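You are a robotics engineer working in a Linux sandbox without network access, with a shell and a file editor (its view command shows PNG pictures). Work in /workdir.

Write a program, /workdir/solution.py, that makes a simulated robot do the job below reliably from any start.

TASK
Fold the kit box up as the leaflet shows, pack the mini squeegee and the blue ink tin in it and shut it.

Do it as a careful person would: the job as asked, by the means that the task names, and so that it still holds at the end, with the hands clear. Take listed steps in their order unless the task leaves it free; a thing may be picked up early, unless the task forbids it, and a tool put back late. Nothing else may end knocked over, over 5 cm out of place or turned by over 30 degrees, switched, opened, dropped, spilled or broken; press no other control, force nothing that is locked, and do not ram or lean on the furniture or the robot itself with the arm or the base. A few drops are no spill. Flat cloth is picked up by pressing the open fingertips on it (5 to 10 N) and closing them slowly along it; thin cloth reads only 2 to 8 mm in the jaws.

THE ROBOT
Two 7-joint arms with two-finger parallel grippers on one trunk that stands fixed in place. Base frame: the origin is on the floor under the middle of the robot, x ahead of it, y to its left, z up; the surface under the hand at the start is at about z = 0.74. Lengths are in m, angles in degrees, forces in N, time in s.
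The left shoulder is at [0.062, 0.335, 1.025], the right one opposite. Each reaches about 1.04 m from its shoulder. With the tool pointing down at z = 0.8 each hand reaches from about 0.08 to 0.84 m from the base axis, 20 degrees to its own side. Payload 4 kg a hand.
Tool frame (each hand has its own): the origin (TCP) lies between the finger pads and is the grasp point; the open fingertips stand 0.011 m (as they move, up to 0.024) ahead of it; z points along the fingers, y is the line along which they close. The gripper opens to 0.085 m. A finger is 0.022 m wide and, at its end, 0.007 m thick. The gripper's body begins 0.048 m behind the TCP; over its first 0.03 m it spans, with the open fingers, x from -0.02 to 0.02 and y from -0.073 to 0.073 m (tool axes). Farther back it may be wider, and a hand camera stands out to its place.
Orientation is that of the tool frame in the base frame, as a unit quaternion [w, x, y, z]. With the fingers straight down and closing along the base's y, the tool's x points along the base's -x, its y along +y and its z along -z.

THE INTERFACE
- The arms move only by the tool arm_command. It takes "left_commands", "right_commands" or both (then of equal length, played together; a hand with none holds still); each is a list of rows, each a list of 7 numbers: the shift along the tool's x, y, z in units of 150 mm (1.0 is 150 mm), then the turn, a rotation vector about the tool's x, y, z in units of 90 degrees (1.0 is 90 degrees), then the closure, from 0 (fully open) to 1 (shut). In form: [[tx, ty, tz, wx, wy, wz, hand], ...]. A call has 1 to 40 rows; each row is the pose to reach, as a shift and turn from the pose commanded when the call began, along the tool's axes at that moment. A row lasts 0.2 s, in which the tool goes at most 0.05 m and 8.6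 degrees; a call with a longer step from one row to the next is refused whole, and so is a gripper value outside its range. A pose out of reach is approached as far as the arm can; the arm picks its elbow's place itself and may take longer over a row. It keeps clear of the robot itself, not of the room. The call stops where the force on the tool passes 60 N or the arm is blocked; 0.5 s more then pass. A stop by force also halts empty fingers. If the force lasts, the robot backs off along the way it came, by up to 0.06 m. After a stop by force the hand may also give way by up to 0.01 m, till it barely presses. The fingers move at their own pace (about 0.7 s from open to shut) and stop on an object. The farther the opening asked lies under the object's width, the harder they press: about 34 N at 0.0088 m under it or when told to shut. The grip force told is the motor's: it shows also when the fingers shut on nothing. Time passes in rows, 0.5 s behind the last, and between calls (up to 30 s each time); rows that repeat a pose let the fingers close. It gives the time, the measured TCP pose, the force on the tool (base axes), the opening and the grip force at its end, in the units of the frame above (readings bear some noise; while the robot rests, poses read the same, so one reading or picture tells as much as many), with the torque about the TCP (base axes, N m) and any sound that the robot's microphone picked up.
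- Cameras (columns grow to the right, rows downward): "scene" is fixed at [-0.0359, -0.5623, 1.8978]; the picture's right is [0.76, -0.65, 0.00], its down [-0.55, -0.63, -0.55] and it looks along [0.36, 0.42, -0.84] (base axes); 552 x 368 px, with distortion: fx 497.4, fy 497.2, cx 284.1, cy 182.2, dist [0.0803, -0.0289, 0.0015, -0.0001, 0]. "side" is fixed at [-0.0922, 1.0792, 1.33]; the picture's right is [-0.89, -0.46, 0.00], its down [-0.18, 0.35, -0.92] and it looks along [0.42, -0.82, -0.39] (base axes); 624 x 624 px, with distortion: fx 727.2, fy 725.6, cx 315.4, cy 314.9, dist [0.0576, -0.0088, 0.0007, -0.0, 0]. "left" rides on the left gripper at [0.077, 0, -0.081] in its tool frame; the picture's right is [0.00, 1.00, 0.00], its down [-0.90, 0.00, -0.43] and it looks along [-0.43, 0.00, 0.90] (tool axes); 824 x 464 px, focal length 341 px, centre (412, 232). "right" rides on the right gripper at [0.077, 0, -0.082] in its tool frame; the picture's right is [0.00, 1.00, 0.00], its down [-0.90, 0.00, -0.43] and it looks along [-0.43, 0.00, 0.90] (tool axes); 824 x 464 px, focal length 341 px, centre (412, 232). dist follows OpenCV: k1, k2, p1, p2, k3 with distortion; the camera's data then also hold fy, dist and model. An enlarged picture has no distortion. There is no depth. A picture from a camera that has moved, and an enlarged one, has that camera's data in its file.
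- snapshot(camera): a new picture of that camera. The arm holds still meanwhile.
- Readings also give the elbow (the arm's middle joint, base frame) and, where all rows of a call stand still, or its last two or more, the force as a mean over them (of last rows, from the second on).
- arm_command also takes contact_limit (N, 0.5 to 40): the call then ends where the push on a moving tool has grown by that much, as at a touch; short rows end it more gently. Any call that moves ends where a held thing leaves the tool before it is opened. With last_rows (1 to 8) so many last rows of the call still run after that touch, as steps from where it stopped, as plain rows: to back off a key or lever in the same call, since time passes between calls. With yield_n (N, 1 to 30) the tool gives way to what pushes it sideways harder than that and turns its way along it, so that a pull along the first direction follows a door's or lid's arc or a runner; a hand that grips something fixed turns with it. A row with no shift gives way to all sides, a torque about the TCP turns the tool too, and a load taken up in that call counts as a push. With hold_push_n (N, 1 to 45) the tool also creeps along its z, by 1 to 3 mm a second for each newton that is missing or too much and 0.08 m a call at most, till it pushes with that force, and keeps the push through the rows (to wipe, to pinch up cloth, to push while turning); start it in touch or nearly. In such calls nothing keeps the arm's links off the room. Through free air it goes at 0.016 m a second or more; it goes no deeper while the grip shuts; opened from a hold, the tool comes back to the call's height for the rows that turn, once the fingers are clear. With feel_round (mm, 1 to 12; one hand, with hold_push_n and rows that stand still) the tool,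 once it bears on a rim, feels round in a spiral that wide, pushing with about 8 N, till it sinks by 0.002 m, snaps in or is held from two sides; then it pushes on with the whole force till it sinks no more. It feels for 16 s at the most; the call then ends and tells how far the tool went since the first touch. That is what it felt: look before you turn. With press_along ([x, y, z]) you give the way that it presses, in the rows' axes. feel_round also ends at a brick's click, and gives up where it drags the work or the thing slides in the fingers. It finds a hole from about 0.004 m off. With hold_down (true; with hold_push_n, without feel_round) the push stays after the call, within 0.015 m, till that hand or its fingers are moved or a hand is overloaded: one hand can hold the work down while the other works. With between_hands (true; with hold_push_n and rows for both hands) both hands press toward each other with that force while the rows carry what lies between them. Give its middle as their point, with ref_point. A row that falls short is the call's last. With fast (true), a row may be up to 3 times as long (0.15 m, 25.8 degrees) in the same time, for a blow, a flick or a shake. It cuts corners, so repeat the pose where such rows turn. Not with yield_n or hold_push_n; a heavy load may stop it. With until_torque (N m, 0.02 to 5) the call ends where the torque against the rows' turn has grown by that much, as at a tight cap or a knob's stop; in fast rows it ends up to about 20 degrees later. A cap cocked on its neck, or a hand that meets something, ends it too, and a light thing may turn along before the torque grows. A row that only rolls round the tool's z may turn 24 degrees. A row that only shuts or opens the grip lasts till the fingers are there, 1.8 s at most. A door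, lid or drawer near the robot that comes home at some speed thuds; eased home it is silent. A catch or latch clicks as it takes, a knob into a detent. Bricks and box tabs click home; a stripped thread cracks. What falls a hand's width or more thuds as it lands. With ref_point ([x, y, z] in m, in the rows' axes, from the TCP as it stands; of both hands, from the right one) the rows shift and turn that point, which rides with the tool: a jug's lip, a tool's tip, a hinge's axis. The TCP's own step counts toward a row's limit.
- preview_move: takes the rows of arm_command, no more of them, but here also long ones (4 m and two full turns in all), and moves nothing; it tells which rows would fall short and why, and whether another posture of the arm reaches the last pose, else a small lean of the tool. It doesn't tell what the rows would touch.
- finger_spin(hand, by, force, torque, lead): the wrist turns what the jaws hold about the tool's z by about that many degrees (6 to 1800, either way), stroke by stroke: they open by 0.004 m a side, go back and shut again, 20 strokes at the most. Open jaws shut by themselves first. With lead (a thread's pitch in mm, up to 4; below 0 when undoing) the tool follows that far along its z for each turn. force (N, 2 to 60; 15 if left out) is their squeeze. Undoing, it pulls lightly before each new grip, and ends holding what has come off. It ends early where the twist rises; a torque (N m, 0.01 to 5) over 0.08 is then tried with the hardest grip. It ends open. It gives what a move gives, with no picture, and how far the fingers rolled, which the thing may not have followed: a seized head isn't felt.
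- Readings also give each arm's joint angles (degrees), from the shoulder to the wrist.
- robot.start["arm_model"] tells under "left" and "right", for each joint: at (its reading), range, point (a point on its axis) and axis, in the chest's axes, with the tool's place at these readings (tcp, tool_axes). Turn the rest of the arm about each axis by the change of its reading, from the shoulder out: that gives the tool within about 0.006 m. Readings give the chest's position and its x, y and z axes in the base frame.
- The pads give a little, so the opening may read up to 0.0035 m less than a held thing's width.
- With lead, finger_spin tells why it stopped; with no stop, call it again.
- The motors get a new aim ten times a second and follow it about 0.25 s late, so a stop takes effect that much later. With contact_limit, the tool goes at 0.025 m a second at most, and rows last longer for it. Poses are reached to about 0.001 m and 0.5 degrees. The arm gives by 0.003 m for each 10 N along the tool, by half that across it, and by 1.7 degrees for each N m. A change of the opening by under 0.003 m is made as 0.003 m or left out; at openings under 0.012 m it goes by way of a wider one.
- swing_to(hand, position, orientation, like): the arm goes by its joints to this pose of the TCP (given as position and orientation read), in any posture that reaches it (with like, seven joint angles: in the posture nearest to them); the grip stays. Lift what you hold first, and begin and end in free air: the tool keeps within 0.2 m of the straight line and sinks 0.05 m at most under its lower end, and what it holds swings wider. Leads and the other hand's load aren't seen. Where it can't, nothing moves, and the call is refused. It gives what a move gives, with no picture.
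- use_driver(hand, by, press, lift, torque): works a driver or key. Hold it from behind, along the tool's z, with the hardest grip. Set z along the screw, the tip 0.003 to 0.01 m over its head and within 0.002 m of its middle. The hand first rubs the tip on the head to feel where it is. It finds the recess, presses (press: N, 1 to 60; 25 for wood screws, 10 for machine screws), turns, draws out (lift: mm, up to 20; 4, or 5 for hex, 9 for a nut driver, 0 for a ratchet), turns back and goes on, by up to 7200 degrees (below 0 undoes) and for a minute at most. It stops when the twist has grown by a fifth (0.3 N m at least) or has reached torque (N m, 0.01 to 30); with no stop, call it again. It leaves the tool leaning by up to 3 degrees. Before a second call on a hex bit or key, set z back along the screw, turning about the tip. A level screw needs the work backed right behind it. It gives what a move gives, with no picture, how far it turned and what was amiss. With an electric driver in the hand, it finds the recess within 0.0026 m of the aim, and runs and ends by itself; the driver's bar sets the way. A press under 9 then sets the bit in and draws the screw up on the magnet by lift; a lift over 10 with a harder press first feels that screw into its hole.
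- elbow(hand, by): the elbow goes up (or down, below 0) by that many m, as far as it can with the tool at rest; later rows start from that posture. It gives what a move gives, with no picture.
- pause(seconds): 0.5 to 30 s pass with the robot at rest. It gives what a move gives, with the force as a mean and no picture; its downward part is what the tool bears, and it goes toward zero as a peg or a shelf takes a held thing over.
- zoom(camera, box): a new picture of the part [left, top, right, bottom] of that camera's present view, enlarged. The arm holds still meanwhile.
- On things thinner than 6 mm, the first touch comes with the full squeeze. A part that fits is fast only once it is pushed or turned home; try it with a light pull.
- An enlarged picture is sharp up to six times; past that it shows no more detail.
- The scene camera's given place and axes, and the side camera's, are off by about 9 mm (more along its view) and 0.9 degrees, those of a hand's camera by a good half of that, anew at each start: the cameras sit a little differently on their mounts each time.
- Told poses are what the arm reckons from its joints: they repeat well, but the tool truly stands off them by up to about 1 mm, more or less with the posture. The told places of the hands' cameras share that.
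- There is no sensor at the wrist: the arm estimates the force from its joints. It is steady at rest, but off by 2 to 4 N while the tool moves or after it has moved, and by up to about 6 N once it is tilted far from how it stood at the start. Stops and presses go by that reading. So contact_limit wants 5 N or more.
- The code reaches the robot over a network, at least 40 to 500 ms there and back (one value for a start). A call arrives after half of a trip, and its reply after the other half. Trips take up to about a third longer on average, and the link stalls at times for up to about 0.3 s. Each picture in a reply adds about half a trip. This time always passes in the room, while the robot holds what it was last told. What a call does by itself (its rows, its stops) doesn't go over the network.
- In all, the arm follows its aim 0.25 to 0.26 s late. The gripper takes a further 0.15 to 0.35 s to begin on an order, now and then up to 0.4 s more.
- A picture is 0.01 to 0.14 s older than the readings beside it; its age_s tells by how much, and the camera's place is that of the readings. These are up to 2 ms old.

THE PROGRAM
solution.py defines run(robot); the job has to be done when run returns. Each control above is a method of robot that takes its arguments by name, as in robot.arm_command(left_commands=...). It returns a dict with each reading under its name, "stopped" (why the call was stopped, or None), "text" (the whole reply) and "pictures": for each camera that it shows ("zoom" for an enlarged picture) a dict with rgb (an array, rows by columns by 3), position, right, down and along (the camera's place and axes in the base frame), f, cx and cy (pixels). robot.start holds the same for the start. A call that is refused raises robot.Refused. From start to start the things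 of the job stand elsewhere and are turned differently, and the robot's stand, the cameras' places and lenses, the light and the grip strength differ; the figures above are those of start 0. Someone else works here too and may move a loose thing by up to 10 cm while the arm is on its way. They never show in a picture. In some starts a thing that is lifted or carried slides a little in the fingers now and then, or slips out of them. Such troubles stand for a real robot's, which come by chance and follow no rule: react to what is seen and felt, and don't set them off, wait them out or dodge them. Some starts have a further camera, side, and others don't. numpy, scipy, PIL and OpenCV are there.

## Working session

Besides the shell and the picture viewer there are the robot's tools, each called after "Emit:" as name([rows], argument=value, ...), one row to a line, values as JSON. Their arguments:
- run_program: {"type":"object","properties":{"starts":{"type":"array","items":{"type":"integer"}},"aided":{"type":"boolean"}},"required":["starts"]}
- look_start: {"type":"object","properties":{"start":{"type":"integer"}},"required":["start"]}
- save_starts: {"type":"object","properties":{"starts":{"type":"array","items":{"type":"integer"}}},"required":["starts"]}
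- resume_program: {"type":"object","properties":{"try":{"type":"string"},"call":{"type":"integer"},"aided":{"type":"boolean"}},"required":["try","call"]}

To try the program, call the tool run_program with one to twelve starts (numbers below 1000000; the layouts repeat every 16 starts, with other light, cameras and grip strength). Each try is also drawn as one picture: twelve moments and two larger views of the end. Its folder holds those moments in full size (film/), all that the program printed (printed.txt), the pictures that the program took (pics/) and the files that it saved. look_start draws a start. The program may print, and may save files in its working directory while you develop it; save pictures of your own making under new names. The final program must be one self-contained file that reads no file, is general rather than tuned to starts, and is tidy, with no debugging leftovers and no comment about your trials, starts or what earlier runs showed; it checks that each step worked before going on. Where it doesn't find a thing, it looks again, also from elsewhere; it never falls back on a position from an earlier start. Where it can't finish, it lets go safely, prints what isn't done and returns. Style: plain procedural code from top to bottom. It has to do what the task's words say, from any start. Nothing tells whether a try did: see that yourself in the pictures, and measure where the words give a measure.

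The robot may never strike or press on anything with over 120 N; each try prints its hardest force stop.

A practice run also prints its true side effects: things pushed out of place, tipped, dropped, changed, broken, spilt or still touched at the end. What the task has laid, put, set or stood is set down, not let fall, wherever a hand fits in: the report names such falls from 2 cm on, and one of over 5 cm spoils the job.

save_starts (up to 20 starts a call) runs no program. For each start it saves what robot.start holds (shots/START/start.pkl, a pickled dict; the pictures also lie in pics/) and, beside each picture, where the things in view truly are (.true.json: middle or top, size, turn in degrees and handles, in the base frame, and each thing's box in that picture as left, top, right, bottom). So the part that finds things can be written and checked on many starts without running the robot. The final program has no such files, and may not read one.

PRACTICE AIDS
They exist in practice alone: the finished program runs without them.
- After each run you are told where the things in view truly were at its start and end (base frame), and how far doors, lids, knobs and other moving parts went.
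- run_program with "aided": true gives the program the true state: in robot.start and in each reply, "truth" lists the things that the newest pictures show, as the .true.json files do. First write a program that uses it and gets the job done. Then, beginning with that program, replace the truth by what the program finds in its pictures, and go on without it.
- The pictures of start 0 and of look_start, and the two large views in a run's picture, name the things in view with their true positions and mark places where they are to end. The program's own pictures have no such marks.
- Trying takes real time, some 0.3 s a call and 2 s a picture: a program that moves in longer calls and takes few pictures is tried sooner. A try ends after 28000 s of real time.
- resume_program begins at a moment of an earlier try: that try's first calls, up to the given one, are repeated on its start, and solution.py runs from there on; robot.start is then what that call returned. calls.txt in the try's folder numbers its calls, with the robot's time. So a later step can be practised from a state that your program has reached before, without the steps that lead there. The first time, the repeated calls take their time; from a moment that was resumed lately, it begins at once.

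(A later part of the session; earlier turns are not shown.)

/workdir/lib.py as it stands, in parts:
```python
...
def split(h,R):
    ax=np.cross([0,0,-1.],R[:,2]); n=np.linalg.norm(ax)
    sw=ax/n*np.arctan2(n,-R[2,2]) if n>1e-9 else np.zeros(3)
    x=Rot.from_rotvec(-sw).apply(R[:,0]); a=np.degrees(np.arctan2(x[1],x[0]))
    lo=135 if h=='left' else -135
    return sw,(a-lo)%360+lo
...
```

View /workdir/tmp/packs.png

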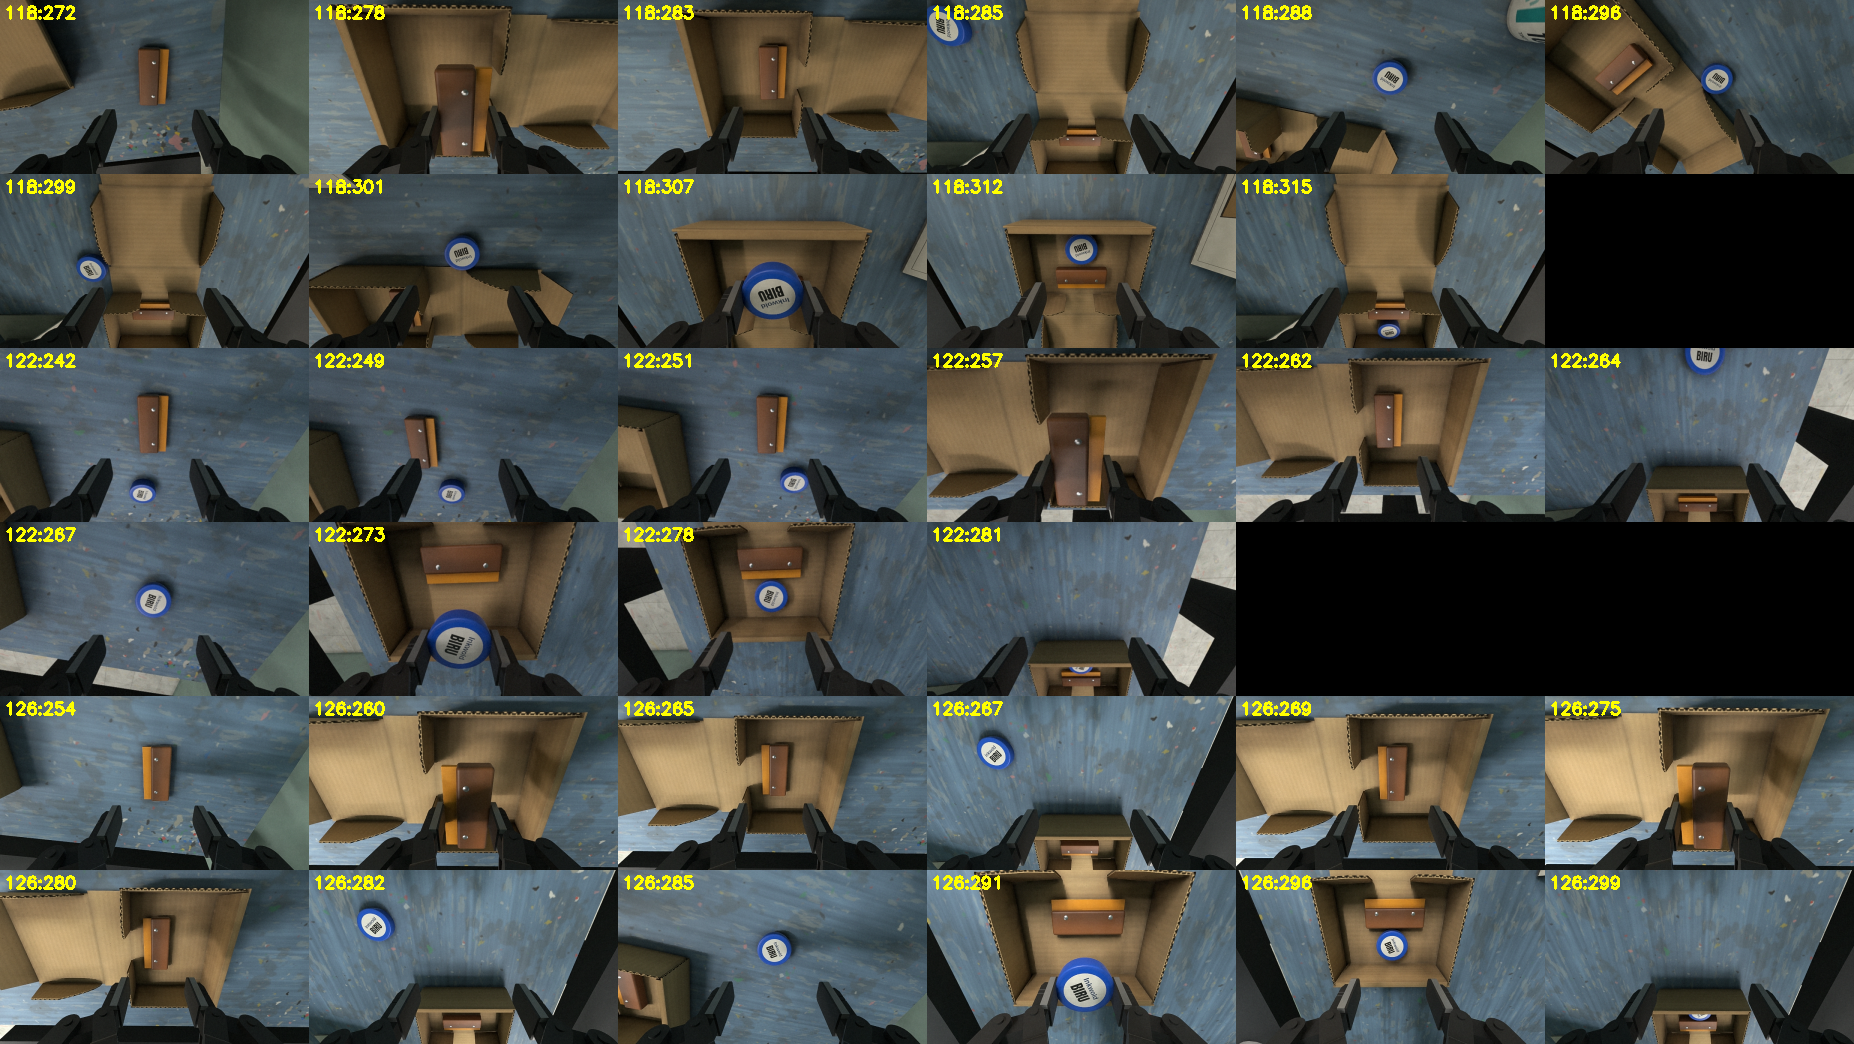

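```bash
cd /workdir; python3 - <<'EOF'
import glob, cv2, numpy as np
rows=[]
for d in sorted(glob.glob('runs/07[12]_start*'), key=lambda d:int(d.split('start')[1])):
    L=[l.split() for l in open(d+'/calls.txt') if l.strip()]
    p=[i for i,l in enumerate(L) if l[3]=='pause']
    snaps=[i for i,l in enumerate(L) if l[3]=='snapshot']
    files=sorted(f for f in glob.glob(d+'/pics/*.png') if not f.split('/')[-1].startswith('000_'))
    seg=[(L[i][0],f) for i,f in zip(snaps,files) if i<p[0]][7:-2]
    print(d[-3:],' '.join(c+f.split('_')[-1][0] for c,f in seg))
    r=[(c,f) for c,f in seg if 'right' in f][:9]
    if len(r) not in (0,3,6):
        t=[]
        for c,f in r:
            im=cv2.resize(cv2.imread(f),(206,116),interpolation=cv2.INTER_AREA); cv2.putText(im,d[-3:]+':'+c,(4,14),0,0.45,(0,255,255),1); t.append(im)
        rows.append(np.hstack(t+[np.zeros_like(t[0])]*(9-len(t))))
cv2.imwrite('tmp/aside.png',np.vstack(rows))
EOF
sed -n 242,250p runs/072_start122/calls.txt; grep -n "#" solution.py; grep -n "^import\|^from" solution.py; grep -n "open(\|truth\|pickle\|print(" solution.py; md5sum solution.py runs/072_start127/solution.py
```

```text
112 16r 22r 27r 29l 41l 43l 54l 56l 66l 68l 78l 80l 90l
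113 15r 21r 26r 28r 34r 39r 41r 55r 57r 68r
114 16r 23r 25r 31r 36r 38r 44r 49r 51l 65l 67l 78l
115 16r 22r 27r 29r 31r 37r 42r 45l 60l 62l 73l
116 16r 22r 27r 29r 35r 40r 42l 62l 64l 76l 78l 88l
117 16r 22r 27r 29r 35r 40r 42l 57l 59l 70l
118 16r 23r 25r 31r 36r 38r 40r 46r 51r 55r 77r 79r 91r 93r 103r
119 16r 22r 27r 29r 35r 40r 43l 60l 62l 73l 75l 85l
120 16r 24r 30r 35r 37r 43r 48r 51l 69l 71l 83l 85l 95l
121 15r 21r 26r 29l 44l 46l 57l
122 16r 22r 27r 29r 35r 40r 42l 57l 59l 70l
123 16r 22r 27r 29r 35r 40r 43l 59l 61l 72l
124 16r 22r 27r 29r 35r 40r 43l 57l 59l 70l
125 16r 23r 25r 31r 36r 39l 50l 52l 62l
126 17r 24r 26r 32r 37r 39r 45r 50r 52l 69l 71l 82l
127 16r 22r 27r 29r 35r 40r 42l 57l 59l 70l 72l 82l
242 604.6 s snapshot
243 606.8 s arm_command
244 608.7 s arm_command
245 610.3 s arm_command
246 611.9 s arm_command
247 613.3 s arm_command
248 615.2 s arm_command
249 615.4 s snapshot
250 617.5 s arm_command
49:# ---------------------------------------------------------------- the box
134:# ---------------------------------------------------------------- moving
135:# A pose is (TCP position, tool axes, opening).
330:# ---------------------------------------------------------------- seeing
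568:# ---------------------------------------------------------------- finding things and making room
695:# ---------------------------------------------------------------- handling the items
833:# ---------------------------------------------------------------- folding
1104:# ---------------------------------------------------------------- packing and shutting
7:import re
8:from types import SimpleNamespace
10:import cv2
11:import numpy as np
12:from scipy.ndimage import map_coordinates
13:from scipy.optimize import least_squares
14:from scipy.spatial.transform import Rotation
532:def footprint(box, height=0):
615:    free = bare | (distance_from(footprint(S.box)) < 10)
643:    gap = distance_from(np.any([footprint(box) for box in boxes], 0))
719:    return distance_from(footprint(S.box, 15)), distance_from(covered)
744:    floor = 3 * (at_cell(distance_from(footprint(S.box)), item) < 1)
1259:            print(f'Stopped: {trouble}. Not done:', '; '.join(what for what, _ in STEPS[number:]) + '.')
1262:        print('The box is folded, packed and shut.')
1266:        print(f'The hands could not be taken fully away: {trouble}.')
174fae1065aec44da37a87f80a51751c  solution.py
174fae1065aec44da37a87f80a51751c  runs/072_start127/solution.py
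```

View /workdir/tmp/aside.png

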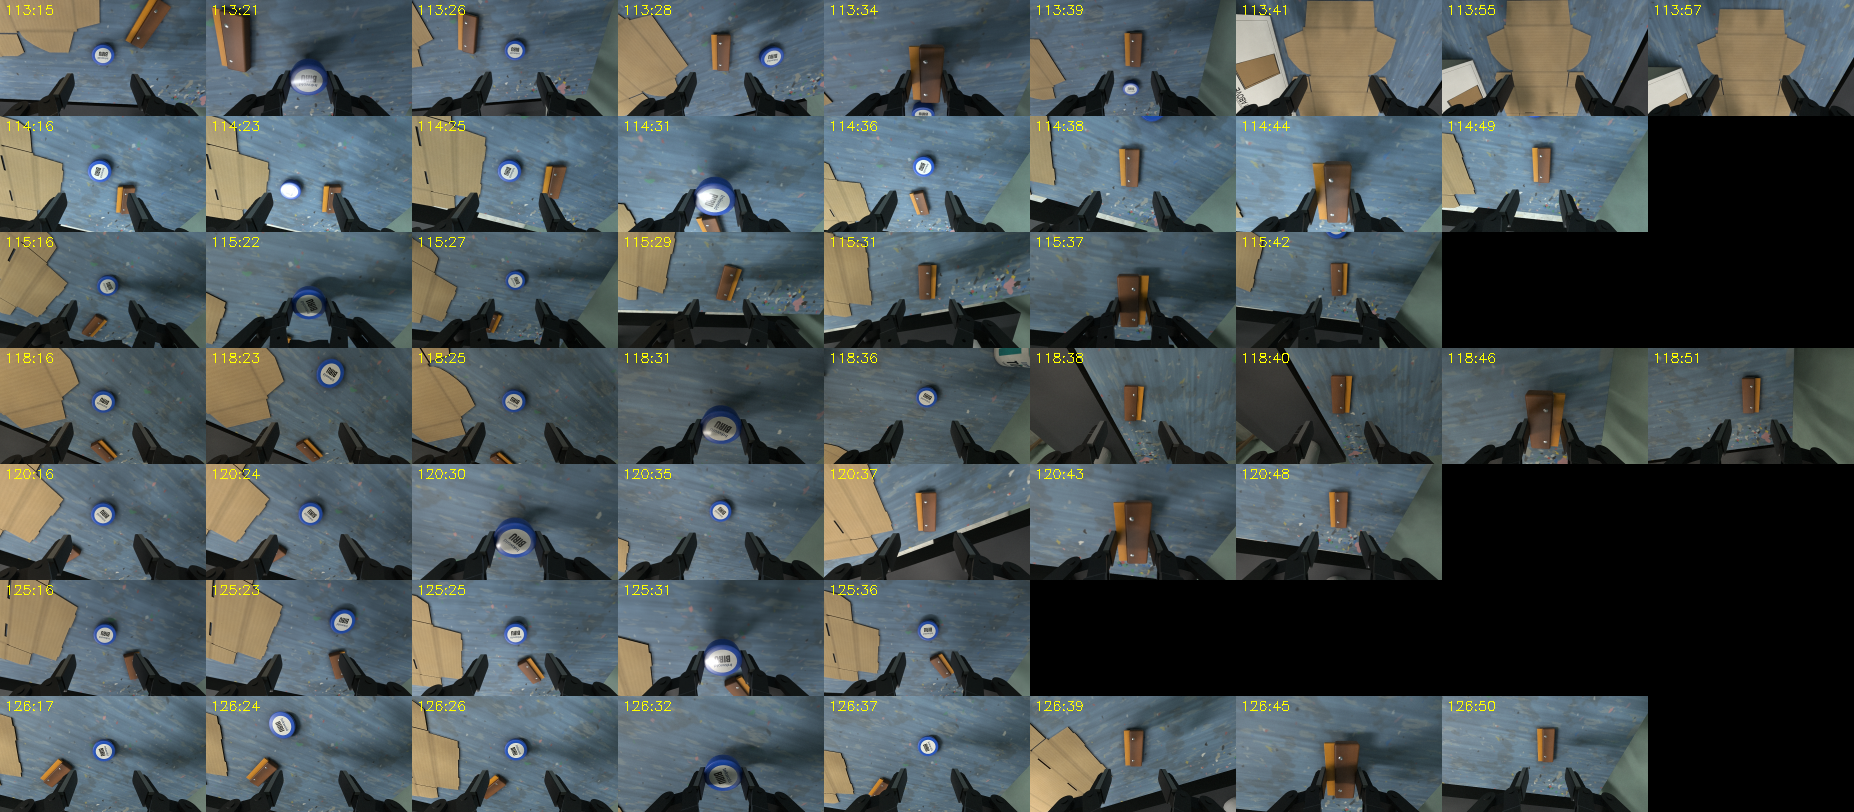

